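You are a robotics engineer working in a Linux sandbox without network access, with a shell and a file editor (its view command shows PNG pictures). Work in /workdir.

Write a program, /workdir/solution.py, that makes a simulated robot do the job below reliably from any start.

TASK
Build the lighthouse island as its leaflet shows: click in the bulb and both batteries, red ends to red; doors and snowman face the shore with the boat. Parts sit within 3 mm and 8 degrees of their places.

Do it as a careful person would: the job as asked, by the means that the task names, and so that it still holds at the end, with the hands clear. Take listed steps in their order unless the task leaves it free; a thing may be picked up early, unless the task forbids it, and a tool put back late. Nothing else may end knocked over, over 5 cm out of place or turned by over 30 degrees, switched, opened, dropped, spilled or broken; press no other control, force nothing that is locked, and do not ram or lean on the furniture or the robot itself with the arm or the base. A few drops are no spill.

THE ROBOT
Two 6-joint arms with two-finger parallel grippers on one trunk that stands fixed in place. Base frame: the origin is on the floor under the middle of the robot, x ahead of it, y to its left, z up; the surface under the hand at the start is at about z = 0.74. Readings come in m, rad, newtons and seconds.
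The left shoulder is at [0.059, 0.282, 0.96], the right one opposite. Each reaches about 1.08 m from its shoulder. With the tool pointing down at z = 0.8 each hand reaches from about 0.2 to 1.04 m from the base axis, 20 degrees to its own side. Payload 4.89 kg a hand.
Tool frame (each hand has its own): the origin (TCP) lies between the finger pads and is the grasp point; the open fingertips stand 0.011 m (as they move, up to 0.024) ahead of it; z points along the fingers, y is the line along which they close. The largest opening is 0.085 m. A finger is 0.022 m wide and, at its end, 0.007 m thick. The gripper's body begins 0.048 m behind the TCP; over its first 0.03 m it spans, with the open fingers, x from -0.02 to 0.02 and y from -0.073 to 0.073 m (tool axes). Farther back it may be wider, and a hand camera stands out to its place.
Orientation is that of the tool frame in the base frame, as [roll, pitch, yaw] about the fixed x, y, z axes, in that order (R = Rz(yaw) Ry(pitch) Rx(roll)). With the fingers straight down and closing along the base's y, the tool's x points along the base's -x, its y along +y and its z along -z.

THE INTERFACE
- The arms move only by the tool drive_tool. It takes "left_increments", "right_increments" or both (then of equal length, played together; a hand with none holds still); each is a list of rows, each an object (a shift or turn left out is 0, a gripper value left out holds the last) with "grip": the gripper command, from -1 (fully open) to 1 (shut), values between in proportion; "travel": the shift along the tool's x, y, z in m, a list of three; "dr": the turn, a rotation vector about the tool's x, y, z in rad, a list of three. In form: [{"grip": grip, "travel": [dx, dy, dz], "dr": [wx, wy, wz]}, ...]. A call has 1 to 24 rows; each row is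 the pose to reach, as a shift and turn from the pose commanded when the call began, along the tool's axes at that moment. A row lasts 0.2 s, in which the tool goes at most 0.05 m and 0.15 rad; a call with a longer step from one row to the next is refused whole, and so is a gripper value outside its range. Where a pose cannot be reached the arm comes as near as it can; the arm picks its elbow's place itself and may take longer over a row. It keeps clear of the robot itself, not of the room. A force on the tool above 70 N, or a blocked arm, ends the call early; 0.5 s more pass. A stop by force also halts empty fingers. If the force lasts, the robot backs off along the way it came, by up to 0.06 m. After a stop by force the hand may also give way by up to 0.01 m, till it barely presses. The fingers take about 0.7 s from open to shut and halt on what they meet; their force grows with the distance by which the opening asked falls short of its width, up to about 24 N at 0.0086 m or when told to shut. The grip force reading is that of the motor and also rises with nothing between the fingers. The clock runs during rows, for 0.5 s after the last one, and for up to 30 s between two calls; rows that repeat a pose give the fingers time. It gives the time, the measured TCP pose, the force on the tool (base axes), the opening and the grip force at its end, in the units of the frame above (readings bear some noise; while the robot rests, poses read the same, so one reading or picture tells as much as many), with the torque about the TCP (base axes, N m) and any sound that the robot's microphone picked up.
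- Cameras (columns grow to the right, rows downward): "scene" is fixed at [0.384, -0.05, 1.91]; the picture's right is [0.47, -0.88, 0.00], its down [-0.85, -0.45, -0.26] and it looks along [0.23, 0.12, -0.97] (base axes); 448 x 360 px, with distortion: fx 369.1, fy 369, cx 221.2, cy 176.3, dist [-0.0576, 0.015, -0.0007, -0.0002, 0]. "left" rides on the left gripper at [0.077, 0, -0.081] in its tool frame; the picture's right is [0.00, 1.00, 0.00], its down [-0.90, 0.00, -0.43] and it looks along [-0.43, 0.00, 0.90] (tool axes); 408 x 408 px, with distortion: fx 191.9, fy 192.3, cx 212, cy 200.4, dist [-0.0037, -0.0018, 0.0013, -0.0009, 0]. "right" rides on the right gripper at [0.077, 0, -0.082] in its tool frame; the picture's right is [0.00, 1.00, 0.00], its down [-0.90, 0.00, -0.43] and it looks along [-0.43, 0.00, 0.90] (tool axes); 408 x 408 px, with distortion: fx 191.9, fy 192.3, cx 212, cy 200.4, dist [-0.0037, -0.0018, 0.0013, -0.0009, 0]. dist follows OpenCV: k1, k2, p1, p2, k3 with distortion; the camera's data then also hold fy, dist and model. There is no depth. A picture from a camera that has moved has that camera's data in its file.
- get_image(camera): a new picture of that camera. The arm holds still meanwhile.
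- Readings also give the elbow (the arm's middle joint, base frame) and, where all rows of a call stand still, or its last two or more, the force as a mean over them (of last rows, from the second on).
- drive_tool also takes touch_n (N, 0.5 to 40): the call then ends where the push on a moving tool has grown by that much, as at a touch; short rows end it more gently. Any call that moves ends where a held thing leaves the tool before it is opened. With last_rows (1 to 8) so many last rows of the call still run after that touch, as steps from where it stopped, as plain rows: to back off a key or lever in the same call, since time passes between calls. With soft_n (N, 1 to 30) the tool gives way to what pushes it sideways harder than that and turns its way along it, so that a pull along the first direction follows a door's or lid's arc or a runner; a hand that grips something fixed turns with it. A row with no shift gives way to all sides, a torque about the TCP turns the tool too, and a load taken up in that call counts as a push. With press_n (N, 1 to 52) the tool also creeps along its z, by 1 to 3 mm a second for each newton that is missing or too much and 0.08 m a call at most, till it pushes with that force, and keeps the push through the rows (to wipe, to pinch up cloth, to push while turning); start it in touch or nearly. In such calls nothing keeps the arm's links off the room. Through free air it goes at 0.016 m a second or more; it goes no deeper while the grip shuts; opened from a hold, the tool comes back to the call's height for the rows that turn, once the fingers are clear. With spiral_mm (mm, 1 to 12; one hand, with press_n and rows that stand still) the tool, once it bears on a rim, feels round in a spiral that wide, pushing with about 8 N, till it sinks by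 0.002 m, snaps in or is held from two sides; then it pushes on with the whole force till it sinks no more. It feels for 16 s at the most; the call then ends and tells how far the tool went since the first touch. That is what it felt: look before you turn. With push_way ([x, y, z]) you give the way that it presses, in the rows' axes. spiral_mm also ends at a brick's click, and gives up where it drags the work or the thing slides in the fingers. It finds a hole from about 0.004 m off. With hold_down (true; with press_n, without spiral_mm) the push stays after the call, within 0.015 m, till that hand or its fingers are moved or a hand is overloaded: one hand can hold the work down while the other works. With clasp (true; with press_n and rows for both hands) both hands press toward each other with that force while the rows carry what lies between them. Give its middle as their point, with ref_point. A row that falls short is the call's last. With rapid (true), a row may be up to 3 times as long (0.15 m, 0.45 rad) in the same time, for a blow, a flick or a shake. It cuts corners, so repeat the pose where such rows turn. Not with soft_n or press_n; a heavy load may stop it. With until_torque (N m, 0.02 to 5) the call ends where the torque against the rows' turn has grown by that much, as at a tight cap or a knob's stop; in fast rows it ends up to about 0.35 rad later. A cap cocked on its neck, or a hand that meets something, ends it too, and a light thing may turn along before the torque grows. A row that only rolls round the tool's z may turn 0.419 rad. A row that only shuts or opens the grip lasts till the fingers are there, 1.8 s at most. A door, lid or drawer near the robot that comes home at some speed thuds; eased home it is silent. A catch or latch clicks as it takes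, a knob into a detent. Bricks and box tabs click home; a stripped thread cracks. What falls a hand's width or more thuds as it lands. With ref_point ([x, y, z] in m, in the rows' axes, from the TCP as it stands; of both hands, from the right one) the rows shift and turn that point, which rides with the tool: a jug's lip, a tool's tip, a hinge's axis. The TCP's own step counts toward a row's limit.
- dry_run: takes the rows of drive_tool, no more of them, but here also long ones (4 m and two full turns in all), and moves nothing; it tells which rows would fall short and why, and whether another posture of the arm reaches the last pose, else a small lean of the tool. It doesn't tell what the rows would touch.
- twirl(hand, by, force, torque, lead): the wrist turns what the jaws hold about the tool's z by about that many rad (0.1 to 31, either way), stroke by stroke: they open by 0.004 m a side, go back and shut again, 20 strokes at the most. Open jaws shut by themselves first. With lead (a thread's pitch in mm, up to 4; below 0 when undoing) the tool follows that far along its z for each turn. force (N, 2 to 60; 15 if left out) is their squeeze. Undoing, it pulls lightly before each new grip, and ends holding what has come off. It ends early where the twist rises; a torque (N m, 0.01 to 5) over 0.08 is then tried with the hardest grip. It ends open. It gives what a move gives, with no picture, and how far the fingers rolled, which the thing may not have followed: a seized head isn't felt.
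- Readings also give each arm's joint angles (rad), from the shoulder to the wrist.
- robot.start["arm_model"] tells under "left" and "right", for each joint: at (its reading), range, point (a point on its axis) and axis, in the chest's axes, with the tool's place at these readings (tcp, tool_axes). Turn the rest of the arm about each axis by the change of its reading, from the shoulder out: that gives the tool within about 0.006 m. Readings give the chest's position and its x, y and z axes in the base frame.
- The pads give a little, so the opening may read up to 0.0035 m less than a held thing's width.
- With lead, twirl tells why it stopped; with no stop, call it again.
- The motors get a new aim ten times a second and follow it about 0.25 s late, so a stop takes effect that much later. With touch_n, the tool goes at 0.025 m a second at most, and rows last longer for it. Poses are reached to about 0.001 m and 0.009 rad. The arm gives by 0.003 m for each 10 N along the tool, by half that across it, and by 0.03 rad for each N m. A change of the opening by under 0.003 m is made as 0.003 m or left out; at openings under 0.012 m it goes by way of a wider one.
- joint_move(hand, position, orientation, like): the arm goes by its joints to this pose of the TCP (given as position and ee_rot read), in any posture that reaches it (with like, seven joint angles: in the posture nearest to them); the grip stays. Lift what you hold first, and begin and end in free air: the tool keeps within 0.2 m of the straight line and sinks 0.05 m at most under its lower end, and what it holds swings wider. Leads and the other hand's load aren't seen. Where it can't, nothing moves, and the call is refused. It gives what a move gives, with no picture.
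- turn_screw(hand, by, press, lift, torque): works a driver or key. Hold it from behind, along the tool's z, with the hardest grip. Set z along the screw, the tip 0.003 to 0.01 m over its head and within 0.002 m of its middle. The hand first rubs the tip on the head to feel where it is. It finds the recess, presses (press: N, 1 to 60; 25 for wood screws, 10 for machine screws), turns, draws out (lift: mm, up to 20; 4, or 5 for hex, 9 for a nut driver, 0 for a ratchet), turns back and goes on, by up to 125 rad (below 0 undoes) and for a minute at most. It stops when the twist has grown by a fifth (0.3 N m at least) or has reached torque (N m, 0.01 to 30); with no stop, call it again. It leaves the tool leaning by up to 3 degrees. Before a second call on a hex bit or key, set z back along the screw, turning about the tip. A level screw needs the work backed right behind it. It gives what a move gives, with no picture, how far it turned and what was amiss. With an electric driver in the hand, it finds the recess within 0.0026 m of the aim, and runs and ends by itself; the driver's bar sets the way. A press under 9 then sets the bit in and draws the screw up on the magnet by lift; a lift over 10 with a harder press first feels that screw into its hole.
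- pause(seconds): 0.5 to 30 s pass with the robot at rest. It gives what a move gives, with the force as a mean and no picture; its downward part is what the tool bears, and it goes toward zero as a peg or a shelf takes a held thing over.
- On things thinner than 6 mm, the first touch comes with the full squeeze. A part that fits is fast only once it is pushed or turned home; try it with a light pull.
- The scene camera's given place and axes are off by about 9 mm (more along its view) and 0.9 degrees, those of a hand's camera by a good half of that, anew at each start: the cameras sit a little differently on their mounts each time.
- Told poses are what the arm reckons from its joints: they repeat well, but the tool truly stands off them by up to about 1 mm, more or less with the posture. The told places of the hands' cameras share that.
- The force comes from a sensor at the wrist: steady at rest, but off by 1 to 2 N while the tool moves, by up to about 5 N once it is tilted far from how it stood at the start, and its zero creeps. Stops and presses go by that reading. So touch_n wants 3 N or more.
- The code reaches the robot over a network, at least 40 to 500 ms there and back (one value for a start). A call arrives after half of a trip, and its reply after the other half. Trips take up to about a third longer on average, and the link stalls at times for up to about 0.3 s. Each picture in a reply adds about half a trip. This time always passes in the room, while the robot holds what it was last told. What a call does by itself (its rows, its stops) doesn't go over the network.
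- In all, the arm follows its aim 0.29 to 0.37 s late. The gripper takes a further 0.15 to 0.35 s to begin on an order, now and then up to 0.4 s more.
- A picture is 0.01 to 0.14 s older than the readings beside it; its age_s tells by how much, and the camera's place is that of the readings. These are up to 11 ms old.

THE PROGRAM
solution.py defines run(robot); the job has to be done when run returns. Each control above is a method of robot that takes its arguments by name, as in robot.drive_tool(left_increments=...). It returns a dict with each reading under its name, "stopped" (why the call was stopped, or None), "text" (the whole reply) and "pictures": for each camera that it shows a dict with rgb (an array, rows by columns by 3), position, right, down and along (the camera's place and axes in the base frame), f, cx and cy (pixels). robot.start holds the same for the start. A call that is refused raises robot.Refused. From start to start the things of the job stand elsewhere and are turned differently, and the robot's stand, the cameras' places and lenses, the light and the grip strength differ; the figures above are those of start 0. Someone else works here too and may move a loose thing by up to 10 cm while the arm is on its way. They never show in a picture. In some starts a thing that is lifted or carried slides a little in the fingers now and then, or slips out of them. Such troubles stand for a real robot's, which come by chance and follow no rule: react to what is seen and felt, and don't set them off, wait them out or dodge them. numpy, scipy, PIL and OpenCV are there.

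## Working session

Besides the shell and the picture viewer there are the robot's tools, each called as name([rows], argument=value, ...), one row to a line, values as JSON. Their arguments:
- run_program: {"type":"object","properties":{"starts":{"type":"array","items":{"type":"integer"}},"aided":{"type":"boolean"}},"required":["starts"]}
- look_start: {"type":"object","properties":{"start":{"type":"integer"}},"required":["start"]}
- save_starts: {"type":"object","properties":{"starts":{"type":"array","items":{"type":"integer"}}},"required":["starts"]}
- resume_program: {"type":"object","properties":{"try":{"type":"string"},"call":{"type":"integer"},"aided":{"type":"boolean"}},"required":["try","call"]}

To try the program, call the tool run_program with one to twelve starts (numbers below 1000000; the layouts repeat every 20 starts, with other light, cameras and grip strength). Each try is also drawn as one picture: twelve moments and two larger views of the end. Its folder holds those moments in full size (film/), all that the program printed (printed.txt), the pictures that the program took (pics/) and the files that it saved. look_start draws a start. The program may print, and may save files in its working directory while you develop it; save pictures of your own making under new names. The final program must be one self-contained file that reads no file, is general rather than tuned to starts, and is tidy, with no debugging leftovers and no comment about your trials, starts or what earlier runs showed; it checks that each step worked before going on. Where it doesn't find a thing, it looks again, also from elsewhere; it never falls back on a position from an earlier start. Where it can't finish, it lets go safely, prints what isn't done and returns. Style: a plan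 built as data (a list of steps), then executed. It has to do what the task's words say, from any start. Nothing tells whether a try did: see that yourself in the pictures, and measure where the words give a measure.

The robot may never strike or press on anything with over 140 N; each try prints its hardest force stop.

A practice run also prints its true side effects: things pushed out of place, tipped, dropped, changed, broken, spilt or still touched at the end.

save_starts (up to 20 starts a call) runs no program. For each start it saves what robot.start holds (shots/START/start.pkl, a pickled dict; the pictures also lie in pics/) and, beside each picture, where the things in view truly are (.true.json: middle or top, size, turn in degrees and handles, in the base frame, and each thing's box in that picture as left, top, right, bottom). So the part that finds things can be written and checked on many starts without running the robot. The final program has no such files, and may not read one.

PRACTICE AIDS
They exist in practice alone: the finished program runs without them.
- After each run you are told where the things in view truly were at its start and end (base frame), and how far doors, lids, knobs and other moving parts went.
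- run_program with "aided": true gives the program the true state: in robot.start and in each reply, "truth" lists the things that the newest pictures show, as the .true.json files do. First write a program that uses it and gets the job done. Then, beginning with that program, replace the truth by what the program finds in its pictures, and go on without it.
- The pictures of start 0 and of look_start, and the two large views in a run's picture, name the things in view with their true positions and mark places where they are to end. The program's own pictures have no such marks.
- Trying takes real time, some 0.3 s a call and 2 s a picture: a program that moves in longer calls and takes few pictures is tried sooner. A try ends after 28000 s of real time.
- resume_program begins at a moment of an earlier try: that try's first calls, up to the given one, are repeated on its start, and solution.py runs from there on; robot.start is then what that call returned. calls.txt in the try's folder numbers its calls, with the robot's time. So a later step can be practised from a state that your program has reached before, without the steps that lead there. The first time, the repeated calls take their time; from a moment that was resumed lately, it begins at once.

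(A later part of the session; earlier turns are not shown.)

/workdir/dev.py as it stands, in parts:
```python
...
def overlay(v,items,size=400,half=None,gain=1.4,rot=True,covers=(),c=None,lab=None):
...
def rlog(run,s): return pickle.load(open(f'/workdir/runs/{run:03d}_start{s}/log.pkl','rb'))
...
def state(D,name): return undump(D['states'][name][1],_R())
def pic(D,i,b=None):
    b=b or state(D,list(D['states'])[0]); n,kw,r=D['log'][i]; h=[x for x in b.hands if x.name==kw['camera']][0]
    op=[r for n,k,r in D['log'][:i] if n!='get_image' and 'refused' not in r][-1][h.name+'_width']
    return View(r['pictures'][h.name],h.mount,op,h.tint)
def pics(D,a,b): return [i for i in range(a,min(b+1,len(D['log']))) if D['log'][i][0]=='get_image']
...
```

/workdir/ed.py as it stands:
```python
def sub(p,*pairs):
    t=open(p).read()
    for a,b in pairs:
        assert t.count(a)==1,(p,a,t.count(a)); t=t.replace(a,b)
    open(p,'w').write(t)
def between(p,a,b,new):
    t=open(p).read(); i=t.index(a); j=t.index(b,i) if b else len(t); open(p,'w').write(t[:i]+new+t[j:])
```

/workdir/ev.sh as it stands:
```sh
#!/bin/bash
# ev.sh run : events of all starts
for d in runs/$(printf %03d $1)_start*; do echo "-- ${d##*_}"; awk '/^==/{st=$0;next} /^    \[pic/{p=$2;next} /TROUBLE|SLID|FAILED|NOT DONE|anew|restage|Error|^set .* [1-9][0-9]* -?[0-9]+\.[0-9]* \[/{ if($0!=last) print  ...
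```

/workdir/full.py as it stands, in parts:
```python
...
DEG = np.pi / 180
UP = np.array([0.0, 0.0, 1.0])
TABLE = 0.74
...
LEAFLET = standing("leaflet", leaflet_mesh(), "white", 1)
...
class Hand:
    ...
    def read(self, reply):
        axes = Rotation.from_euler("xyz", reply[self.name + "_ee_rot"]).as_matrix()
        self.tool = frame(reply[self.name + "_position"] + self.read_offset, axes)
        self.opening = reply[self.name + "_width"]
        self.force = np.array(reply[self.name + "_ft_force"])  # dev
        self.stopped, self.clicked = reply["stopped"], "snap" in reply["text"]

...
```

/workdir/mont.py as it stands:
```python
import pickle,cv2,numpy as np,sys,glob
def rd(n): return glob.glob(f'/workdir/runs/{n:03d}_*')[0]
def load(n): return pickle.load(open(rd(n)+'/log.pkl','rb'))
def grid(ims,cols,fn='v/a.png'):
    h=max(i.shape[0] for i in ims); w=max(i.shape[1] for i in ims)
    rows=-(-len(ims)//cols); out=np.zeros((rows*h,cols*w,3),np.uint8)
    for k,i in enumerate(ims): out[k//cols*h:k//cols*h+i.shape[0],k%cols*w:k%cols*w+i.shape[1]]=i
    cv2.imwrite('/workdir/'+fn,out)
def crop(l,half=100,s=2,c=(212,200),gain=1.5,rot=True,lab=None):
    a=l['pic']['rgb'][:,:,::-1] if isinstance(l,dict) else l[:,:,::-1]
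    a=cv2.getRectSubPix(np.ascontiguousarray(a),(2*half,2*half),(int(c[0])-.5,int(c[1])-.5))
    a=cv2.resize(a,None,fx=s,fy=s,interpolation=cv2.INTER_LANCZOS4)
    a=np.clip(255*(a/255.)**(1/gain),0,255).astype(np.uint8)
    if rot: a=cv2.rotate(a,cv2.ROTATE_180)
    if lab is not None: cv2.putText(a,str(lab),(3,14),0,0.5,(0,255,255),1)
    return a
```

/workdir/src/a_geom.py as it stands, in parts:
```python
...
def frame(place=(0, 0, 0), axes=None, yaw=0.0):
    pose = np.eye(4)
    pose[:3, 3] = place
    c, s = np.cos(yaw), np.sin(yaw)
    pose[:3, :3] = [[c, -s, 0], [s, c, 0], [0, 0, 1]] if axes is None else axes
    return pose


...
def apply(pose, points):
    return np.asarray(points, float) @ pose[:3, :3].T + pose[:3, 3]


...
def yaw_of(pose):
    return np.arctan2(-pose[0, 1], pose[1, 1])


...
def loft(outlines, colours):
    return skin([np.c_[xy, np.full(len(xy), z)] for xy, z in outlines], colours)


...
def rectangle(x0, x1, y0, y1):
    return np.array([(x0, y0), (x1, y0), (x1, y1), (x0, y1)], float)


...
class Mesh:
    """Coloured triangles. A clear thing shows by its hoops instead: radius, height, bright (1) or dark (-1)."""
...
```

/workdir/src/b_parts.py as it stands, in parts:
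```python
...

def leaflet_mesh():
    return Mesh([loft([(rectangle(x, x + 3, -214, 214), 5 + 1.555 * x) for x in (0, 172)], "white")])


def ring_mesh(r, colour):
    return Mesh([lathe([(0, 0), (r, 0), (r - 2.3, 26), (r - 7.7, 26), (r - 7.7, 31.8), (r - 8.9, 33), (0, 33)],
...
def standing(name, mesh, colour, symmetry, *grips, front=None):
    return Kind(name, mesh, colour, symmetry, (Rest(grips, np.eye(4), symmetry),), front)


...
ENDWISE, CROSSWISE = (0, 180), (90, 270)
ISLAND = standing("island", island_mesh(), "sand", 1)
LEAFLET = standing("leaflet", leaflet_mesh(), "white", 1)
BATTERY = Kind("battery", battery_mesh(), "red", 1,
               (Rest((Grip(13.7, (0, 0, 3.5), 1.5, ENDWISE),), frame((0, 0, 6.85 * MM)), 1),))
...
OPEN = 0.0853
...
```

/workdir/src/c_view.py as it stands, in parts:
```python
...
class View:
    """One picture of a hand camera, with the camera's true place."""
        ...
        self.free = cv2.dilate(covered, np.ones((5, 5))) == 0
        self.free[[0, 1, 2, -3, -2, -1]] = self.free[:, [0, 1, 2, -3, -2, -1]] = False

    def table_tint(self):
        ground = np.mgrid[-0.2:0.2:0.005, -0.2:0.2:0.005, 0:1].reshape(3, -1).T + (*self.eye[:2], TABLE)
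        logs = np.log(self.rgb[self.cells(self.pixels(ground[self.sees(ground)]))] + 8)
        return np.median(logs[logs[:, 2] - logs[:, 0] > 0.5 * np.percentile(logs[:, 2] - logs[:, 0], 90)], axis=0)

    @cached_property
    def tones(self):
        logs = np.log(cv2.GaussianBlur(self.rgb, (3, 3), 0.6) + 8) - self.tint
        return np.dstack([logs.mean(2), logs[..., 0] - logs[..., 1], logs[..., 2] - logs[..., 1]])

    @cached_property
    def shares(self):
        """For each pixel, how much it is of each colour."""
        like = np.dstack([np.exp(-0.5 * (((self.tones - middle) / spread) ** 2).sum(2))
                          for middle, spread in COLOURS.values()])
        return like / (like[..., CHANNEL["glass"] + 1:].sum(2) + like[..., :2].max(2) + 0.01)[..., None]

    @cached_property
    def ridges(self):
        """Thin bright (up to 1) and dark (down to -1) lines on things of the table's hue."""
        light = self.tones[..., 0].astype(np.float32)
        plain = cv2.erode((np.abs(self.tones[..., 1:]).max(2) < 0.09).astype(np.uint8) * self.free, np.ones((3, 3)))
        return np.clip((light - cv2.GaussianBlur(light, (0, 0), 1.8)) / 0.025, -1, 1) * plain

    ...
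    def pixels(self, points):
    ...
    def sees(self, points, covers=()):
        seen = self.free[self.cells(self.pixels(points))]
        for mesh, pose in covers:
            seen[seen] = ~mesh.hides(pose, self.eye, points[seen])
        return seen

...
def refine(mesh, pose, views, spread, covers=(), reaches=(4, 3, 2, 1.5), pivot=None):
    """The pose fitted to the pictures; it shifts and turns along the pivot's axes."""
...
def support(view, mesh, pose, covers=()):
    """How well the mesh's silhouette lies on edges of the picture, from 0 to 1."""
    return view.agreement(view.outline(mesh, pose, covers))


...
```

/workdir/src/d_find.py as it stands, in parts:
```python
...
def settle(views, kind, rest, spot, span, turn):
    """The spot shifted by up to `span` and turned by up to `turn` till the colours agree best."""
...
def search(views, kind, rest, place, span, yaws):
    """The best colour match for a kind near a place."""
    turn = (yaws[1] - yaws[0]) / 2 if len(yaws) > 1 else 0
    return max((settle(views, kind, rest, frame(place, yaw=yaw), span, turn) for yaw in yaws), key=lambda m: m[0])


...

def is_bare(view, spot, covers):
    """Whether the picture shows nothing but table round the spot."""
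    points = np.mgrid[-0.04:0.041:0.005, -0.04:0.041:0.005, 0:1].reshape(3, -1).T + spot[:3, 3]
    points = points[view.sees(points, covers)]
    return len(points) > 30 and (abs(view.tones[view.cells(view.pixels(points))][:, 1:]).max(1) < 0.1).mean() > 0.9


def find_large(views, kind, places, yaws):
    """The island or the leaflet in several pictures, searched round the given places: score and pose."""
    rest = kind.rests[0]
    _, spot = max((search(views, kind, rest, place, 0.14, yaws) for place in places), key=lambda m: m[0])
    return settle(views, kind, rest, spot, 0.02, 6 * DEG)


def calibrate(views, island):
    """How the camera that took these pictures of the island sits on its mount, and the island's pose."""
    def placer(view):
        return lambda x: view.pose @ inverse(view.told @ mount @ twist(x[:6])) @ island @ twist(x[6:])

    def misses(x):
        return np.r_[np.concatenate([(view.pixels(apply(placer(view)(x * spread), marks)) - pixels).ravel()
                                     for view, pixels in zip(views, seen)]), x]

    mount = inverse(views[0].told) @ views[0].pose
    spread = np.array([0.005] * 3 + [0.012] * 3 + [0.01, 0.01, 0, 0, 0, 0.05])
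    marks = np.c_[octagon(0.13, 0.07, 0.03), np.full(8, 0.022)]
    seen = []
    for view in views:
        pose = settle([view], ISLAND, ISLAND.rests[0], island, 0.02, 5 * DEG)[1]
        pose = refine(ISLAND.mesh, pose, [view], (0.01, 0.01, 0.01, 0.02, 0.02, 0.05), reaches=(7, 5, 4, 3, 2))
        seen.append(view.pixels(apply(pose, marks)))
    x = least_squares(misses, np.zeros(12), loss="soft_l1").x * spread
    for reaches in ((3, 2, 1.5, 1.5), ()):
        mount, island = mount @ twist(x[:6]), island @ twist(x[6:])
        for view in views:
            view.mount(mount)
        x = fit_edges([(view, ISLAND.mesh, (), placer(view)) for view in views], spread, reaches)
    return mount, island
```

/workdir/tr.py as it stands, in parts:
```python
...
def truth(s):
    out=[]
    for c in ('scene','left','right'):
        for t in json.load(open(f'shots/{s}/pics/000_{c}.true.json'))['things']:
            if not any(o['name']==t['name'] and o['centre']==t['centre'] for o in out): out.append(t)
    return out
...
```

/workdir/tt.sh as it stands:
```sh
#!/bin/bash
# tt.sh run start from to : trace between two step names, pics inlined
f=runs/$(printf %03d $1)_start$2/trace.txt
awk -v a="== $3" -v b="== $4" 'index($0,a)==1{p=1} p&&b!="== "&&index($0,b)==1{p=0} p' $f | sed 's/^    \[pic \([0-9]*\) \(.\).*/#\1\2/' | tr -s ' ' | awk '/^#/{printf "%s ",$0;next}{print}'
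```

```bash
cd /workdir && ./ev.sh 16 10; ./tt.sh 16 0 "back battery" "wide ring" | cut -c1-170
```

```text
-- start0
 back battery 48 #55: load [0.1 0.1 0. ] 0.80 [ 0.5 -0.2 0.7] 0.89 SLID
 front battery 69 #80: load [-0. -0. -0.] 0.66 [-0.5 1.7 2.8] 0.76 SLID
 bulb 214 #223: load [-0. 0. -0.] 0.57 [-0.5 -2. 2.5] 0.74 SLID
 bulb 214 #227: island anew 0.28 [0.65 0.07] 0.68
 bulb 214 #227: TROUBLE the island is not where it was
 bulb 214 #243: load [ 0. -0.1 -0. ] 0.59 [-0.5 -2.3 2.7] 0.66 SLID
 bulb 214 #246: load [-0.1 0.2 -0. ] 0.60 [-0.5 1.1 -2.8] 0.73 SLID
 bulb 214 #261: CHECK FAILED
 back palm crown 317 #328: TROUBLE the right hand was stopped on its way: None
-- start10
 back battery 48 #55: load [ 0. 0. -0.] 0.79 [ 0. -0. 0.7] 0.87 SLID
 front battery 68 #76: load [-0. -0.2 0. ] 0.59 [0.5 0.5 2.9] 0.79 SLID
 front battery 68 #82: set front battery 1 11.33 [ 0.09 -0.31] [-0.6 1.8 1.1] True 3.01
 front battery 68 #85: load [-0. -0.1 -0. ] 0.56 [-0.5 -0.5 -2.5] 0.65 SLID
 front battery 68 #85: set front battery 2 5.86 [ 0.46 -0.13] [-0.2 0.5 0.2] True 3.01
 cottage 95 #97: TROUBLE the cottage is not where it was
 bulb 214 #227: load [-0. 0.1 0. ] 0.50 [ 6.1 2.8 22.1] 0.74 SLID
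 bulb 214 #227: TROUBLE the bulb has turned in the fingers
 bulb 214 #229: load [-0. -0.2 0. ] 0.44 [ 0. 0.9 -0. ] 0.62 SLID
 bulb 214 #234: TROUBLE the bulb is not where it was
-- start11
 back battery 48 #53: TROUBLE the battery slipped out of the fingers
 front battery 76 #86: load [ 0. -0.1 0. ] 0.68 [ 0.5 -1.9 -2.6] 0.81 SLID
 front battery 76 #89: set front battery 1 9.66 [-0.21 -0.01] [-1.6 0.3 1. ] True -12.61
 front battery 76 #92: set front battery 2 8.98 [-0.32 -0.04] [ 0. -0.1 0.2] True -12.61
 front battery 76 #95: set front battery 3 4.15 [ 0.41 -0.26] [-0.1 -1.6 3.7] False -12.61
 narrowest ring 188 #193: TROUBLE the narrowest ring slipped out of the fingers
 bulb 222 #229: TROUBLE the bulb slipped out of the fingers
 bulb 222 #257: TROUBLE no bulb is to be seen
 bulb 222 #357: NOT DONE bulb
 pane 357 #363: TROUBLE the pane slipped out of the fingers
-- start12
 bulb 211 #224: load [-0. 0. 0.] 0.44 [ 6.7 -0. 30.6] 0.70 SLID
 bulb 211 #224: TROUBLE the bulb has turned in the fingers
 bulb 211 #224: TROUBLE there is no room to put the bulb down
 bulb 211 #224: NOT DONE bulb
-- start4
 bulb 203 #213: load [ 0.1 -0.1 -0. ] 0.61 [-0.5 -3.3 2.6] 0.73 SLID
 bulb 203 #216: load [ 0.1 -0.1 -0. ] 0.68 [ 0.5 3.7 -2.8] 0.76 SLID
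 pane 227 #230: TROUBLE the pane is not where it was
-- start5
 back battery 48 #59: island anew 0.66 [ 0.56 -0.05] 0.75
 back battery 48 #59: TROUBLE the island is not where it was
 back battery 48 #73: load [ 0. -0.1 0. ] 0.72 [ 0.5 -0.5 0.5] 0.80 SLID
 front battery 86 #96: load [-0.1 -0.1 0. ] 0.65 [-0.5 1.4 2.7] 0.77 SLID
 roof 122 #127: TROUBLE the roof slipped out of the fingers
 widest ring 143 #153: TROUBLE the widest ring slipped out of the fingers
 narrow ring 197 #205: load [-0.1 -0.2 0. ] 0.23 [ 0.1 -6.1 0.1] 0.86 SLID
 bulb 237 #249: TROUBLE the bulb has turned in the fingers
 bulb 237 #251: load [0. 0.1 0. ] 0.67 [ 0.5 -0.1 0.1] 0.74 SLID
 bulb 237 #266: TROUBLE the bulb has turned in the fingers
-- start6
 back battery 48 #55: load [ 0. -0. 0.] 0.41 [0.5 0.9 3. ] 0.59 SLID
 back battery 48 #61: set back battery 1 11.8 [0.26 0.18] [0.3 0. 0.6] True 3.23
 back battery 48 #64: set back battery 2 6.28 [-0.01 -0.11] [ 0. -0.6 0.2] True 3.23
 front battery 74 #81: load [ 0. -0. 0.] 0.47 [0.5 0.7 2.8] 0.63 SLID
 front battery 74 #87: set front battery 1 10.96 [-0.19 0.33] [ 0.1 0. -0.2] True 2.96
 front battery 74 #90: load [0. 0.1 0. ] 0.59 [-0.5 -0.4 -3.1] 0.69 SLID
 front battery 74 #90: set front battery 2 5.46 [-0.09 -0.16] [0.6 0.1 0.4] True 2.96
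 cottage 100 #102: TROUBLE the cottage is not where it was
 narrowest ring 199 #206: load [ 0.2 -0.2 0. ] 0.69 [ 0.7 -0.9 0.2] 0.81 SLID
 gallery 212 #231: CHECK FAILED
-- start7
 bulb 204 #218: island anew 0.23 [0.47 0. ] 0.49
 bulb 204 #218: TROUBLE the island is not where it was
 bulb 204 #238: island anew 0.23 [0.47 0. ] 0.47
 bulb 204 #238: TROUBLE the island is not where it was
 bulb 204 #240: load [ 0. -0. 0.] 0.65 [ 0.5 -0.2 0.3] 0.73 SLID
 bulb 204 #258: island anew 0.23 [0.47 0. ] 0.49
 bulb 204 #258: TROUBLE the island is not where it was
 bulb 204 #260: load [ 0. -0. -0.] 0.63 [0. 1.2 2.8] 0.75 SLID
 bulb 204 #278: island anew 0.25 [0.47 0. ] 0.47
 bulb 204 #278: TROUBLE the island is not where it was
-- start8
 back battery 48 #55: load [ 0.1 -0. -0. ] 0.48 [ 0.5 0.7 -3. ] 0.61 SLID
 back battery 48 #58: load [-0.1 -0. -0. ] 0.45 [ 0.5 -1.9 3.2] 0.61 SLID
 back battery 48 #61: set back battery 1 4.74 [ 0.12 -0.27] [-1.2 -0.4 4.3] False -0.03
 front battery 71 #82: load [ 0. -0. 0.] 0.63 [0.5 0.7 2.7] 0.74 SLID
 front battery 71 #85: set front battery 1 11.63 [0.51 0.08] [0.5 0.2 0.8] True 2.7
 front battery 71 #88: load [0. 0. 0.] 0.53 [-0.5 -0.7 -2.7] 0.62 SLID
 front battery 71 #88: set front battery 2 5.48 [-0.15 0.04] [0.8 0.5 0.4] True 2.7
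 medium ring 164 #164: TROUBLE the medium ring cannot be got at
 medium ring 164 #174: NOT DONE medium ring
-- start9
 back battery 48 #55: load [ 0.1 0.1 -0. ] 0.64 [0.5 0. 1. ] 0.83 SLID
 bulb 201 #214: island anew 0.49 [0.73 0.02] 0.49
 bulb 201 #214: TROUBLE the island is not where it was
 bulb 201 #225: TROUBLE the fingers missed the bulb
 bulb 201 #254: load [-0.1 0.1 0. ] 0.40 [ -2.9 -2.2 -10. ] 0.73 SLID
 bulb 201 #254: TROUBLE the bulb has turned in the fingers
 bulb 201 #256: TROUBLE the bulb slipped out of the fingers
 bulb 201 #273: load [ 0. -0.1 0. ] 0.63 [-0.5 -4.6 3.2] 0.71 SLID
 bulb 201 #276: load [ 0. -0. -0.] 0.25 [ 0.1 -3.8 15.7] 0.67 SLID
 bulb 201 #276: TROUBLE the bulb has turned in the fingers
== back battery 48
route right 6.05 76.67 20. 0.
#50r refind battery 0.57 [-0.64 0.95] 0.31
gripped battery 13.7 [ 0.33 -0.1 0.41] [-0.3 -0.2 0.4]
#53r held [-0.44 -0.03 0.44] 0.8
#55r load [0.1 0.1 0. ] 0.80 [ 0.5 -0.2 0.7] 0.89 SLID
island [0.1 0.13] -0.05 0.79
#58r load [ 0. 0. -0.] 0.66 
set back battery 0 5.84 [ 0.03 -0.64] [-1.4 0. 4.3] False 20.85
#61r touch [0.16 0.39 4.84] [-0.5 0.1 0.5] False
press [ 0.26 0.59 -0.26] [-2.9 -1.8 11.3] True
#69l island [-0.23 0.24] 0.4 0.8
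check back battery [-0.5 -0.16 0.12] 0.74
== front battery 69
route left 6.99 63.57 -0. 0.
#71l refind battery 0.52 [-0.84 0.15] 1.08
gripped battery 14. [-0.63 -1.34 0.5 ] [-0.2 -0.3 -0.1]
#74l held [ 0.05 0.18 -0.01] 0.68
#77l load [ 0. -0.1 0. ] 0.74 
island [-0.12 0.11] 0.2 0.82
#80l load [-0. -0. -0.] 0.66 [-0.5 1.7 2.8] 0.76 SLID
set front battery 0 7.46 [ 0.03 -0.47] [-1.4 0.5 6. ] False -0.1
#83l touch [0.02 0.29 5.05] [-0.3 -0.2 -0.3] False
press [ 0.52 -0.31 0.15] [-1.4 -1.2 10.9] True
#90l island [-0.52 -0.3 ] -0.01 0.81
check front battery [-0.34 -0.45 0.47] 0.74
== cottage 90
#93r refind cottage 0.7 [0.59 0.46] 0.12
front cottage 1.4 0. 0.93
route right 3.63 161.43 -0. 0.
#96r refind cottage 0.76 [-0.13 -0.1 ] 0.03
gripped cottage 60.1 [-0.06 0.17 0.5 ] [-0.2 -0.1 1. ]
#99r held [ 0.31 0.17 -0.12] 0.88
#101r load [-0.1 0.3 0. ] 0.90 
island [0.93 0.15] -0.56 0.76
#104r load [-0. 0.1 0. ] 0.79 
set cottage 0 -0.05 [-0.47 -0.07] [-0.8 0.1 3.5] False 0.18
#108l island [-0.5 -0.07] 0.52 0.77
check cottage [-0.49 0.08 0.18] 0.92
== roof 108
route right 0.42 82.76 -0. 0.
#111r refind roof 0.7 [0.07 0.28] 0.26
gripped roof 15.8 [ 0.08 -0.29 0.17] [-0.2 0.4 0.3]
#114r held [ 0.44 0.07 -0.1 ] 0.74
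#116r load [-0.1 -0.2 -0. ] 0.81 
island [0.34 0.1 ] -0.53 0.81
under [-0.34 0.15 0. ] 0.85
#119r load [-0.2 -0. 0. ] 0.85 
set roof 0 -0.3 [ 0.67 -0.09] [-0.7 -0.2 4.2] False 0.19
#123l island [-0.37 -0.21] 0.5 0.75
check roof [-0.14 0.01 -0.35] 0.86
== widest ring 123
#125l refind widest ring 0.73 [-0.28 0.5 ] 0.
front widest ring 0.47 None 0.56
#127l refind widest ring 0.76 [0.29 0.44] 0.
front widest ring 0.2 None 0.56
#129l refind widest ring 0.83 [ 0.03 -0.06] 0.
front widest ring 0.07 None 0.55
#131l refind widest ring 0.82 [ 0.45 -0.01] 0.
front widest ring 0.21 None 0.55
#134l refind widest ring 0.78 [-0.1 -0.29] 0.
front widest ring 0.86 3.14 0.81
#136l refind widest ring 0.78 [-0.02 -0.14] 0.
front widest ring 1.02 359.5 0.88
route left 2.86 47.64 -0. 0.
#138l refind widest ring 0.77 [-0.74 0.53] 0.
gripped widest ring 56.2 [-0.09 -0.13 -0.21] [-0.1 0. -0.1]
#141l held [-0.04 0.24 0. ] 0.86
#143l load [ 0.1 -0.1 -0. ] 0.83 
island [-1.03 0.66] 0.07 0.62
#146l load [-0. -0. 0.] 0.84 
set widest ring 0 -0.29 [ 0.41 -0.12] [-0.3 -0.8 1. ] True 0.11
#149l island [0.31 0.21] -0.02 0.73
front widest ring 0.79 356.78 0.92
check widest ring [-0. -0.53 -3.22] 0.85
```

```bash
cd /workdir && cat t22.py; cat col.py; cat t21.py; cat vb.py; cat an1.py; ls shots/0; python -c "
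import json,glob
for f in glob.glob('shots/0/*.true.json')+glob.glob('shots/0/pics/*scene*.true.json'):
    print(f); print(open(f).read()[:1500])"
```

```text
from dev import *
H=pickle.load(open('holds_16_0.pkl','rb'))+pickle.load(open('holds_16_4.pkl','rb'))
K={k.name:k for k in vars(__import__('full')).values() if isinstance(k,Kind)}
out=[];D=None;s0=None
for h in H:
    if h['s']!=s0: s0=h['s']; D=rlog(16,s0); b=state(D,'back battery')
    ref,view=pic(D,h['ref'],b),pic(D,h['i'],b); mesh=K[h['kind']].mesh
    o=ref.traced(mesh,ref.tool@h['pose']); due=view.tool@h['pose']
    pivot=frame(apply(view.tool,(0,0,0.012)),yaw=yaw_of(view.tool)); ch=lambda p: untwist(inverse(pivot)@p@inverse(due)@pivot)[[0,2,4]]/(MM,MM,DEG)
    rel=view.agreement(o); ab=support(view,mesh,due)
    A=max(((support(view,mesh,p),ch(p)) for p in locate(view,mesh,due,pivot,(0.0005,0,0.012,0,0,0))),key=lambda x:x[0])
    B=max(((support(view,mesh,p),ch(p)) for p in locate(view,mesh,due,pivot,(0.006,0,0.012,0,0.5,0))),key=lambda x:x[0])
    out.append((h,rel,ab,A,B))
pickle.dump(out,open('t22.pkl','wb'))
import collections
R=collections.defaultdict(list)
for h,rel,ab,A,B in out:
    R[h['kind']].append(rel)
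    if max(A[0],B[0])>max(rel,ab)+0.1: print(h['s'],h['i'],h['kind'],'rel %.2f abs %.2f'%(rel,ab),'%.2f'%A[0],A[1].round(1),'%.2f'%B[0],B[1].round(1))
for k,v in R.items(): print(k,len(v),np.percentile(v,[0,10,50]).round(2))
from replay import *
import sys
run=int(sys.argv[1]); out=[]
for s in map(int,sys.argv[2:]):
    D=rlog(run,s)
    for name in D['states']:
        if name=='end': continue
        i,data=D['states'][name]; b=undump(data,Fake(D,i)); F=b.hands[0].robot; st=STEPS[name]
        if st.on and STEPS[st.on] not in b.bench.built: continue
        pick=b.pick; ml=b.measure_load; cur={}
        def p(route,thing): pick(route,thing); cur.update(ref=F.i,pose=route.hand.load.pose.copy(),kind=thing.kind.name)
        def m(hand,view): out.append(dict(cur,run=run,s=s,i=F.i,step=name)); return ml(hand,view)
        b.pick=p; b.measure_load=m; b.check=lambda st:True; full.print=lambda *a:None
        try: b.build(st)
        except Exception as e: print(s,name,repr(e))
    pickle.dump(out,open(f'holds_{run}_{sys.argv[2]}.pkl','wb'))
from dev import *
from tr import truth
import time,sys
class RB:
    def __init__(s,n): s.start=pickle.load(open(f'shots/{n}/start.pkl','rb'))
for s in range(20):
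    b=Builder(RB(s)); T=truth(s); B=b.bench
    for t in T:
        sp=frame((*t['centre'][:2],TABLE),yaw=t['yaw']*DEG)
        if t['name']=='island base': B.island=sp
        elif t['name'] in NAMES: k=NAMES[t['name']]; B.loose.append(Thing(k,k.rests[0],sp,1,True))
    rng=np.random.default_rng(s)
    for k in (BATTERY,BATTERY,BULB,SNOWMAN):
        sp=B.free_spots(np.array([.8,0,TABLE]))[rng.integers(4)]; B.loose.append(Thing(k,k.rests[0],sp@frame(yaw=rng.uniform(0,6.28)),1,True))
    out=[]; t0=time.time()
    for st in PLAN:
        th=B.best(st.kind)
        if th is not None:
            R=list(routes(b.hands,th,th.rest.finals,shifted(B.island@st.seat,st.proud*UP),st.turns,B.relief(th)))
            if not R: out.append('NO:'+st.name)
            elif st.kind in(BULB,BOAT,SNOWMAN):
                r=min(R,key=lambda r:r.cost); g=B.island@st.seat@frame(yaw=r.turn)@inverse(th.rest.pose)@r.grasp
                out.append('%s %s %.1f y%.0f l%.0f'%(st.name,r.hand.name[0],r.cost,yaw_of(g)/DEG,lean_of(g)/DEG))
            B.forget(th)
        B.built[st]=st.seat
    print(s,'%.0f %.1fs'%(yaw_of(B.island)/DEG,time.time()-t0),' | '.join(out))
from dev import *
import sys
def sheet(items,cols=4,size=400,half=None):
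    out=[]
    for run,s,i in items:
        D=rlog(run,s); v=pic(D,i); a=show(v,size) if half is None else overlay(v,[],size=size,half=half[2],c=np.array(half[:2]))
        cv2.putText(a,f'{s}:{i}',(3,14),0,0.45,(255,255,255),1); out.append(a)
    grid(out,cols)
if __name__=='__main__':
    sheet([(15,1,i) for i in (218,221,223,226)]+[(15,2,i) for i in (204,207,210,213)]+[(15,3,i) for i in (231,234,236,239)],half=(212,190,70))
from dev import *
import sys
def toolof(r,h): return frame(r[h+'_position'],Rotation.from_euler('xyz',r[h+'_ee_rot']).as_matrix())
def holds(D):
    """list of holds: (hand, name, [(i, local centre, tilt, yaw, tool)], end text)"""
    out=[];cur=None;last={}
    for i,(n,kw,r) in enumerate(D['log']):
        if n=='drive_tool' and 'refused' not in r:
            h=[k for k in kw if 'increments' in k][0].split('_')[0]; last[h]=r
            g=kw[h+'_increments'][-1].get('grip')
            if g is not None and g>0.99 and r[h+'_width']>0.005: cur=dict(h=h,i=i,w=r[h+'_width'],seen=[],end=None); out.append(cur)
            elif cur and cur['end'] is None and h==cur['h'] and (g is not None and g<0.99): cur['end']=(i,'let go')
            elif cur and cur['end'] is None and h==cur['h'] and r[h+'_width']<cur['w']-0.004: cur['end']=(i,'LOST',r[h+'_position'],r['stopped'],r['clock'])
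        if n=='get_image' and cur and cur['end'] is None and r.get('truth'):
            T=toolof(last[cur['h']],cur['h']); t=min(r['truth'],key=lambda t:np.linalg.norm(np.array(t['centre'])-T[:3,3]))
            if cur['seen']: 
                c=[t for t in r['truth'] if t['name']==cur['name']]
                if not c: continue
                t=min(c,key=lambda t:np.linalg.norm(np.array(t['centre'])-T[:3,3]))
            if np.linalg.norm(np.array(t['centre'])-T[:3,3])<0.05: cur['name']=t['name']; cur['seen'].append((i,apply(inverse(T),t['centre'])/MM,t['tilt'],t['yaw'],lean_of(T)/DEG))
    return out
if __name__=='__main__':
  run=int(sys.argv[1])
  for d in sorted(glob.glob(f'runs/{run:03d}_start*')):
    s=int(d.split('start')[1]); D=rlog(run,s); print('--',s)
    H=holds(D)
    if s==0: print([t for t in D['log'][H[0]['i']+1][2]['truth']][:2])
    for H in H:
        S=H['seen']
        ch=[(b[0],(b[1]-a[1]).round(1),a[2],b[2]) for a,b in zip(S,S[1:]) if np.linalg.norm(b[1]-a[1])>1.5]
        if ch or (H['end'] and H['end'][1]=='LOST'): print('  ',H.get('name'),H['i'],H['w'],ch,H['end'] if H['end'] and H['end'][1]=='LOST' else '')
pics
start.pkl
shots/0/pics/000_scene.true.json
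{"time_s": 0.0, "things": [{"name": "island base", "centre": [0.647, 0.071, 0.761], "size": [0.28, 0.15, 0.042], "yaw": 45.0, "tilt": 0, "foot_top_z": [0.74, 0.782], "box": [189, 141, 256, 230]}, {"name": "widest tower ring", "centre": [0.582, 0.404, 0.756], "size": [0.058, 0.057, 0.033], "yaw": 0.0, "tilt": 0, "foot_top_z": [0.74, 0.773], "box": [112, 148, 131, 166]}, {"name": "wide tower ring", "centre": [0.955, 0.421, 0.756], "size": [0.054, 0.052, 0.033], "yaw": -16.0, "tilt": 0, "foot_top_z": [0.74, 0.773], "box": [165, 55, 180, 72]}, {"name": "medium tower ring", "centre": [0.667, 0.463, 0.756], "size": [0.049, 0.048, 0.033], "yaw": -157.0, "tilt": 0, "foot_top_z": [0.74, 0.773], "box": [114, 119, 128, 134]}, {"name": "narrow tower ring", "centre": [0.507, 0.321, 0.756], "size": [0.045, 0.043, 0.033], "yaw": -52.0, "tilt": 0, "foot_top_z": [0.74, 0.773], "box": [125, 180, 140, 195]}, {"name": "narrowest tower ring", "centre": [0.85, 0.214, 0.756], "size": [0.04, 0.039, 0.033], "yaw": 121.0, "tilt": 0, "foot_top_z": [0.74, 0.773], "box": [206, 105, 217, 120]}, {"name": "lighthouse gallery", "centre": [0.763, 0.364, 0.75], "size": [0.054, 0.054, 0.021], "yaw": 132.0, "tilt": 0, "foot_top_z": [0.74, 0.761], "box": [152, 107, 168, 123]}, {"name": "lantern pane", "centre": [0.928, 0.318, 0.758], "size": [0.034, 0.034, 0.036], "yaw": -45.0, "tilt": 0, "foot_top_z": [0.74, 0.776], "box": [190, 74, 200, 87]}, {"name": "lantern dome", "centre": [0.843, 0.402, 0.757], "size": [0.
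```

```bash
cd /workdir && cat tr.py; python an1.py 16 2>&1 | cut -c1-220 | grep -v "^\[" ; python - <<'P'
from tr import truth
for s in range(20):
    T=truth(s)
    print(s,[(t['name'],t['centre'],t['size'],t['yaw'],t['foot_top_z']) for t in T if 'leaflet' in t['name'] or 'island' in t['name']])
print(sorted({t['name'] for s in range(20) for t in truth(s)}))
P
```

```text
import json,glob,pickle,numpy as np
def truth(s):
    out=[]
    for c in ('scene','left','right'):
        for t in json.load(open(f'shots/{s}/pics/000_{c}.true.json'))['things']:
            if not any(o['name']==t['name'] and o['centre']==t['centre'] for o in out): out.append(t)
    return out
if __name__=='__main__':
    import collections
    D=collections.defaultdict(list)
    for s in range(20):
        T=truth(s)
        d=pickle.load(open(f'shots/{s}/start.pkl','rb'))
        b=[t for t in T if t['name']=='island base'][0]
        print(s,len(T),b['centre'],b['yaw'],b['foot_top_z'],d['left_position'],d['right_position'],d['chest position'],np.round(d['pictures']['scene']['position'],2), d['pictures']['left']['f'])
        for t in T: D[t['name']].append(t)
    for n,l in D.items():
        c=np.array([t['centre'] for t in l])
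        print(n,len(l),c.min(0),c.max(0),set(tuple(t['size']) for t in l),set(t['tilt'] for t in l), set(k for t in l for k in t)-{'name','centre','size','yaw','tilt','foot_top_z','box'})
-- 0
-- 10
-- 11
   None 52 0.0136 [] (54, 'LOST', [0.7129, 0.0158, 0.8438], 'stopped in row 7 (right hand): the held thing left the tool; the commanded pose is now the measured one', 88.3)
   narrowest tower ring 192 0.0384 [] (194, 'LOST', [0.6638, 0.0993, 0.8614], 'stopped in row 11 (left hand): the held thing left the tool; the commanded pose is now the measured one', 308.6)
   None 226 0.0136 [] (230, 'LOST', [0.5723, -0.016, 0.931], 'stopped in row 7 (left hand): the held thing left the tool; the commanded pose is now the measured one', 369.9)
   lantern pane 362 0.0333 [] (364, 'LOST', [0.6244, 0.0241, 0.9199], 'stopped in row 15 (left hand): the held thing left the tool; the commanded pose is now the measured one', 588.5)
-- 12
-- 4
   keeper cottage 96 0.06 [(99, array([ 0.5, -1.4,  0.4]), 0, 0)] 
-- 5
   cottage roof 126 0.0159 [] (128, 'LOST', [0.6185, -0.0775, 0.8808], 'stopped in row 14 (right hand): the held thing left the tool; the commanded pose is now the measured one', 206.4)
   widest tower ring 152 0.0559 [] (154, 'LOST', [0.5879, 0.0969, 0.8551], 'stopped in row 7 (left hand): the held thing left the tool; the commanded pose is now the measured one', 249.8)
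   narrow tower ring 202 0.0432 [(205, array([-0.3, -0.2,  6.6]), 0, 0)] 
-- 6
-- 7
   keeper cottage 98 0.0601 [(102, array([ 1.7,  1.2, -0. ]), 0, 0)] 
-- 8
-- 9
   None 249 0.0133 [] (258, 'LOST', [0.5363, 0.1403, 0.7758], "stopped in row 15 (right hand): the force on the tool changed by as much as was asked; the commanded pose now lies on the row's line, as far along as the too
0 [('island base', [0.647, 0.071, 0.761], [0.28, 0.15, 0.042], 45.0, [0.74, 0.782])]
1 [('island base', [0.522, 0.067, 0.761], [0.28, 0.15, 0.042], 0.0, [0.74, 0.782])]
2 [('island base', [0.617, -0.066, 0.761], [0.28, 0.15, 0.042], -86.0, [0.74, 0.782])]
3 [('island base', [0.675, 0.01, 0.761], [0.28, 0.15, 0.042], -90.0, [0.74, 0.782])]
4 [('island base', [0.624, -0.064, 0.761], [0.28, 0.15, 0.042], 16.0, [0.74, 0.782])]
5 [('island base', [0.574, -0.126, 0.761], [0.28, 0.15, 0.042], -19.0, [0.74, 0.782])]
6 [('island base', [0.67, -0.112, 0.761], [0.28, 0.15, 0.042], -5.0, [0.74, 0.782])]
7 [('island base', [0.47, 0.004, 0.761], [0.28, 0.15, 0.042], 16.0, [0.74, 0.782])]
8 [('island base', [0.575, -0.04, 0.761], [0.28, 0.15, 0.042], -90.0, [0.74, 0.782])]
9 [('island base', [0.733, 0.021, 0.761], [0.28, 0.15, 0.042], -88.0, [0.74, 0.782])]
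10 [('island base', [0.685, 0.053, 0.761], [0.28, 0.15, 0.042], -94.0, [0.74, 0.782])]
11 [('island base', [0.601, -0.045, 0.761], [0.28, 0.15, 0.042], 9.0, [0.74, 0.782])]
12 [('island base', [0.68, 0.023, 0.761], [0.28, 0.15, 0.042], -82.0, [0.74, 0.782])]
13 [('island base', [0.683, 0.009, 0.761], [0.28, 0.15, 0.042], -92.0, [0.74, 0.782])]
14 [('island base', [0.655, -0.121, 0.761], [0.28, 0.15, 0.042], -8.0, [0.74, 0.782])]
15 [('island base', [0.603, -0.027, 0.761], [0.28, 0.15, 0.042], -4.0, [0.74, 0.782])]
16 [('island base', [0.608, -0.03, 0.761], [0.28, 0.15, 0.042], -16.0, [0.74, 0.782])]
17 [('island base', [0.675, 0.01, 0.761], [0.28, 0.15, 0.042], -90.0, [0.74, 0.782])]
18 [('island base', [0.682, 0.035, 0.761], [0.28, 0.15, 0.042], -93.0, [0.74, 0.782])]
19 [('island base', [0.536, 0.027, 0.761], [0.28, 0.15, 0.042], 22.0, [0.74, 0.782])]
['cottage roof', 'island base', 'keeper cottage', 'lantern dome', 'lantern pane', 'lighthouse gallery', 'little rowboat', 'medium tower ring', 'narrow tower ring', 'narrowest tower ring', 'palm crown', 'palm trunk', 'wide tower ring', 'widest tower ring']
```

```bash
cd /workdir && python - <<'P'
from dev import *
out=[]
for s in (8,10,6):
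    D=rlog(16,s); b=state(D,'back battery')
    for i in pics(D,0,12)[:3]:
        v=pic(D,i,b); out.append(overlay(v,[(LEAFLET.mesh,b.bench.leaflet)],size=330,half=203,c=np.array([204,204]),gain=1.1,lab=f'{s}:{i}'))
    sc=D['log'][0][2]['pictures']['scene']['rgb']; out.append(cv2.resize(sc[:,:,::-1].astype(np.uint8),(330,330)))
grid(out,4)
P
```

```text
(no output)
```

View /workdir/v/a.png

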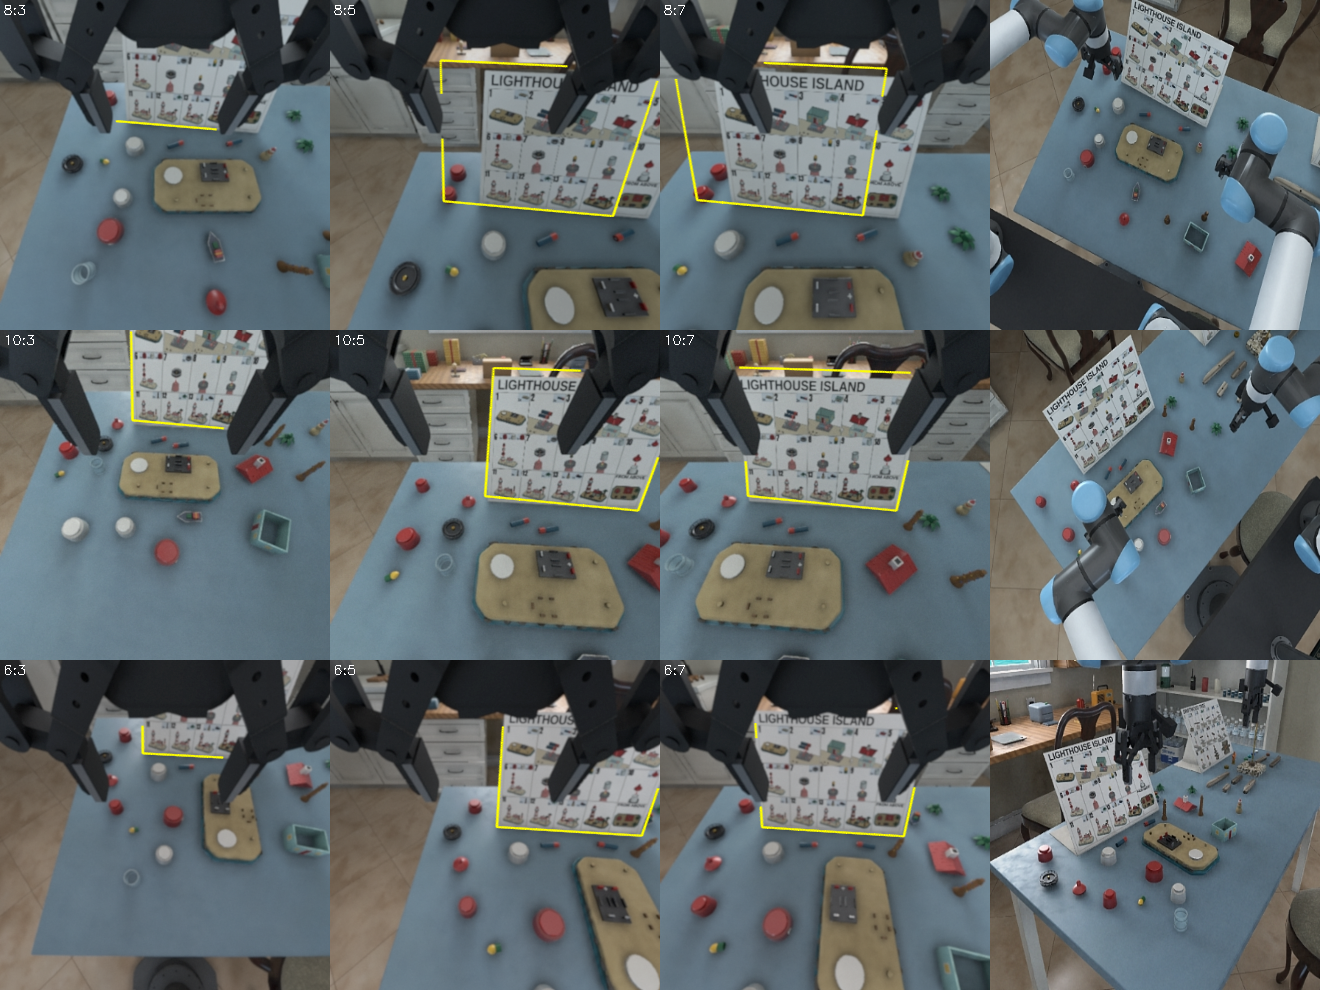

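```bash
cd /workdir && python - <<'P'
from ed import *
sub('src/c_view.py',
('''    @cached_property
    def ridges(self):
        """Thin bright (up to 1) and dark (down to -1) lines on things of the table's hue."""
        light = self.tones[..., 0].astype(np.float32)
        plain = cv2.erode((np.abs(self.tones[..., 1:]).max(2) < 0.09).astype(np.uint8) * self.free, np.ones((3, 3)))
''','''    @cached_property
    def plain(self):
        """Which pixels have the table's hue."""
        return np.abs(self.tones[..., 1:]).max(2) < 0.09

    @cached_property
    def ridges(self):
        """Thin bright (up to 1) and dark (down to -1) lines on things of the table's hue."""
        light = self.tones[..., 0].astype(np.float32)
        plain = cv2.erode((self.plain & self.free).astype(np.uint8), np.ones((3, 3)))
'''))
between('src/d_find.py','def is_bare','def calibrate','''def is_bare(view, spot, covers):
    """Whether the picture shows nothing but table round the spot."""
    points = np.mgrid[-0.04:0.041:0.005, -0.04:0.041:0.005, 0:1].reshape(3, -1).T + spot[:3, 3]
    points = points[view.sees(points, covers)]
    return len(points) > 30 and view.plain[view.cells(view.pixels(points))].mean() > 0.9


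def find_leaflet(views):
    """Where the leaflet's foot and lower corners part its paper from the table: score and pose."""
    def sheet(x, y):
        return x, y, 0.005 + 1.555 * x

    pairs = [(sheet(0.008, y), (-0.016, y, 0)) for y in np.linspace(-0.19, 0.19, 8)]
    pairs += [(sheet(x, 0.202 * s), sheet(x, 0.228 * s)) for x in (0.008, 0.018, 0.028) for s in (1, -1)]
    places = np.mgrid[0.6:1.15:0.008, -0.4:0.4:0.008, 0:1].reshape(3, -1).T + TABLE * UP
    found = []
    for yaw in np.arange(-24, 25, 2) * DEG:
        points = apply(frame(yaw=yaw), pairs) + places[:, None, None]
        scores = 0
        for view in views:
            cells = view.cells(view.pixels(points))
            plain = view.plain[cells]
            scores += (view.free[cells].all(2) & plain[..., 1] & ~plain[..., 0]).mean(1) / len(views)
        found.append((scores.max(), frame(places[scores.argmax()], yaw=yaw)))
    score, pose = max(found, key=lambda f: f[0])
    return score, refine(LEAFLET, pose, views, (0.008, 0.008, 0, 0, 0, 0.03), reaches=(6, 4, 3, 2))


def find_island(views, places, yaws):
    """The island in several pictures, searched round the given places: score and pose."""
    rest = ISLAND.rests[0]
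    _, spot = max((search(views, ISLAND, rest, place, 0.14, yaws) for place in places), key=lambda m: m[0])
    return settle(views, ISLAND, rest, spot, 0.02, 6 * DEG)


''')
sub('src/b_parts.py',('LEAFLET = standing("leaflet", leaflet_mesh(), "white", 1)\n',''),
('''def leaflet_mesh():
    return Mesh([loft([(rectangle(x, x + 3, -214, 214), 5 + 1.555 * x) for x in (0, 172)], "white")])


''',''),
('ISLAND = standing(','LEAFLET = Mesh([loft([(rectangle(x, x + 3, -214, 214), 5 + 1.555 * x) for x in (0, 172)], "white")])\nISLAND = standing('))
sub('src/f_bench.py',('LEAFLET.mesh','LEAFLET'))
P
./build.sh; cat > t23.py <<'P'
from dev import *
import time
out=[]
for run,s in [(15,1),(15,2),(15,3)]+[(16,k) for k in (0,4,5,6,7,8,9,10,11,12)]:
    D=rlog(run,s); V=[]
    st=D['log'][0][2]; tint=View(st['pictures']['left'],np.eye(4),OPEN).tint
    V=[View(D['log'][i][2]['pictures']['left'],np.eye(4),OPEN,tint) for i in pics(D,0,12)[:3]]
    t=time.time(); sc,p=find_leaflet(V[1:]); print(s,'%.2f'%sc,p[:2,3],'%.1f'%(yaw_of(p)/DEG),np.array([support(v,LEAFLET,p) for v in V]),'%.1fs'%(time.time()-t))
    out.append(overlay(V[2],[(LEAFLET,p)],size=260,half=203,c=np.array([204,204]),gain=1.1,lab=f'{s}'))
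grid(out,5)
P
python t23.py
```

```text
1 0.96 [ 0.837 -0.028] 2.8 [0.521 0.468 0.503] 0.7s
2 1.00 [ 0.839 -0.064] 1.0 [0.574 0.694 0.437] 0.7s
3 1.00 [0.879 0.016] -1.0 [0.631 0.54  0.451] 0.6s
0 1.00 [0.935 0.062] -1.0 [0.511 0.558 0.645] 0.6s
4 0.96 [ 0.95  -0.027] 1.5 [0.158 0.718 0.477] 0.6s
5 0.89 [ 0.906 -0.135] -1.8 [0.607 0.838 0.483] 0.6s
6 1.00 [ 0.901 -0.073] -5.4 [0.258 0.33  0.614] 0.6s
7 1.00 [ 0.825 -0.047] -2.6 [0.163 0.304 0.596] 0.6s
8 0.89 [ 0.773 -0.03 ] -5.4 [0.316 0.706 0.365] 0.6s
9 1.00 [0.94  0.081] -4.7 [0.75  0.63  0.568] 0.6s
10 1.00 [ 0.887 -0.051] -4.3 [0.249 0.635 0.468] 0.6s
11 1.00 [ 0.906 -0.045] -1.9 [0.462 0.634 0.674] 0.6s
12 1.00 [0.885 0.013] -0.3 [0.709 0.501 0.487] 0.6s
```

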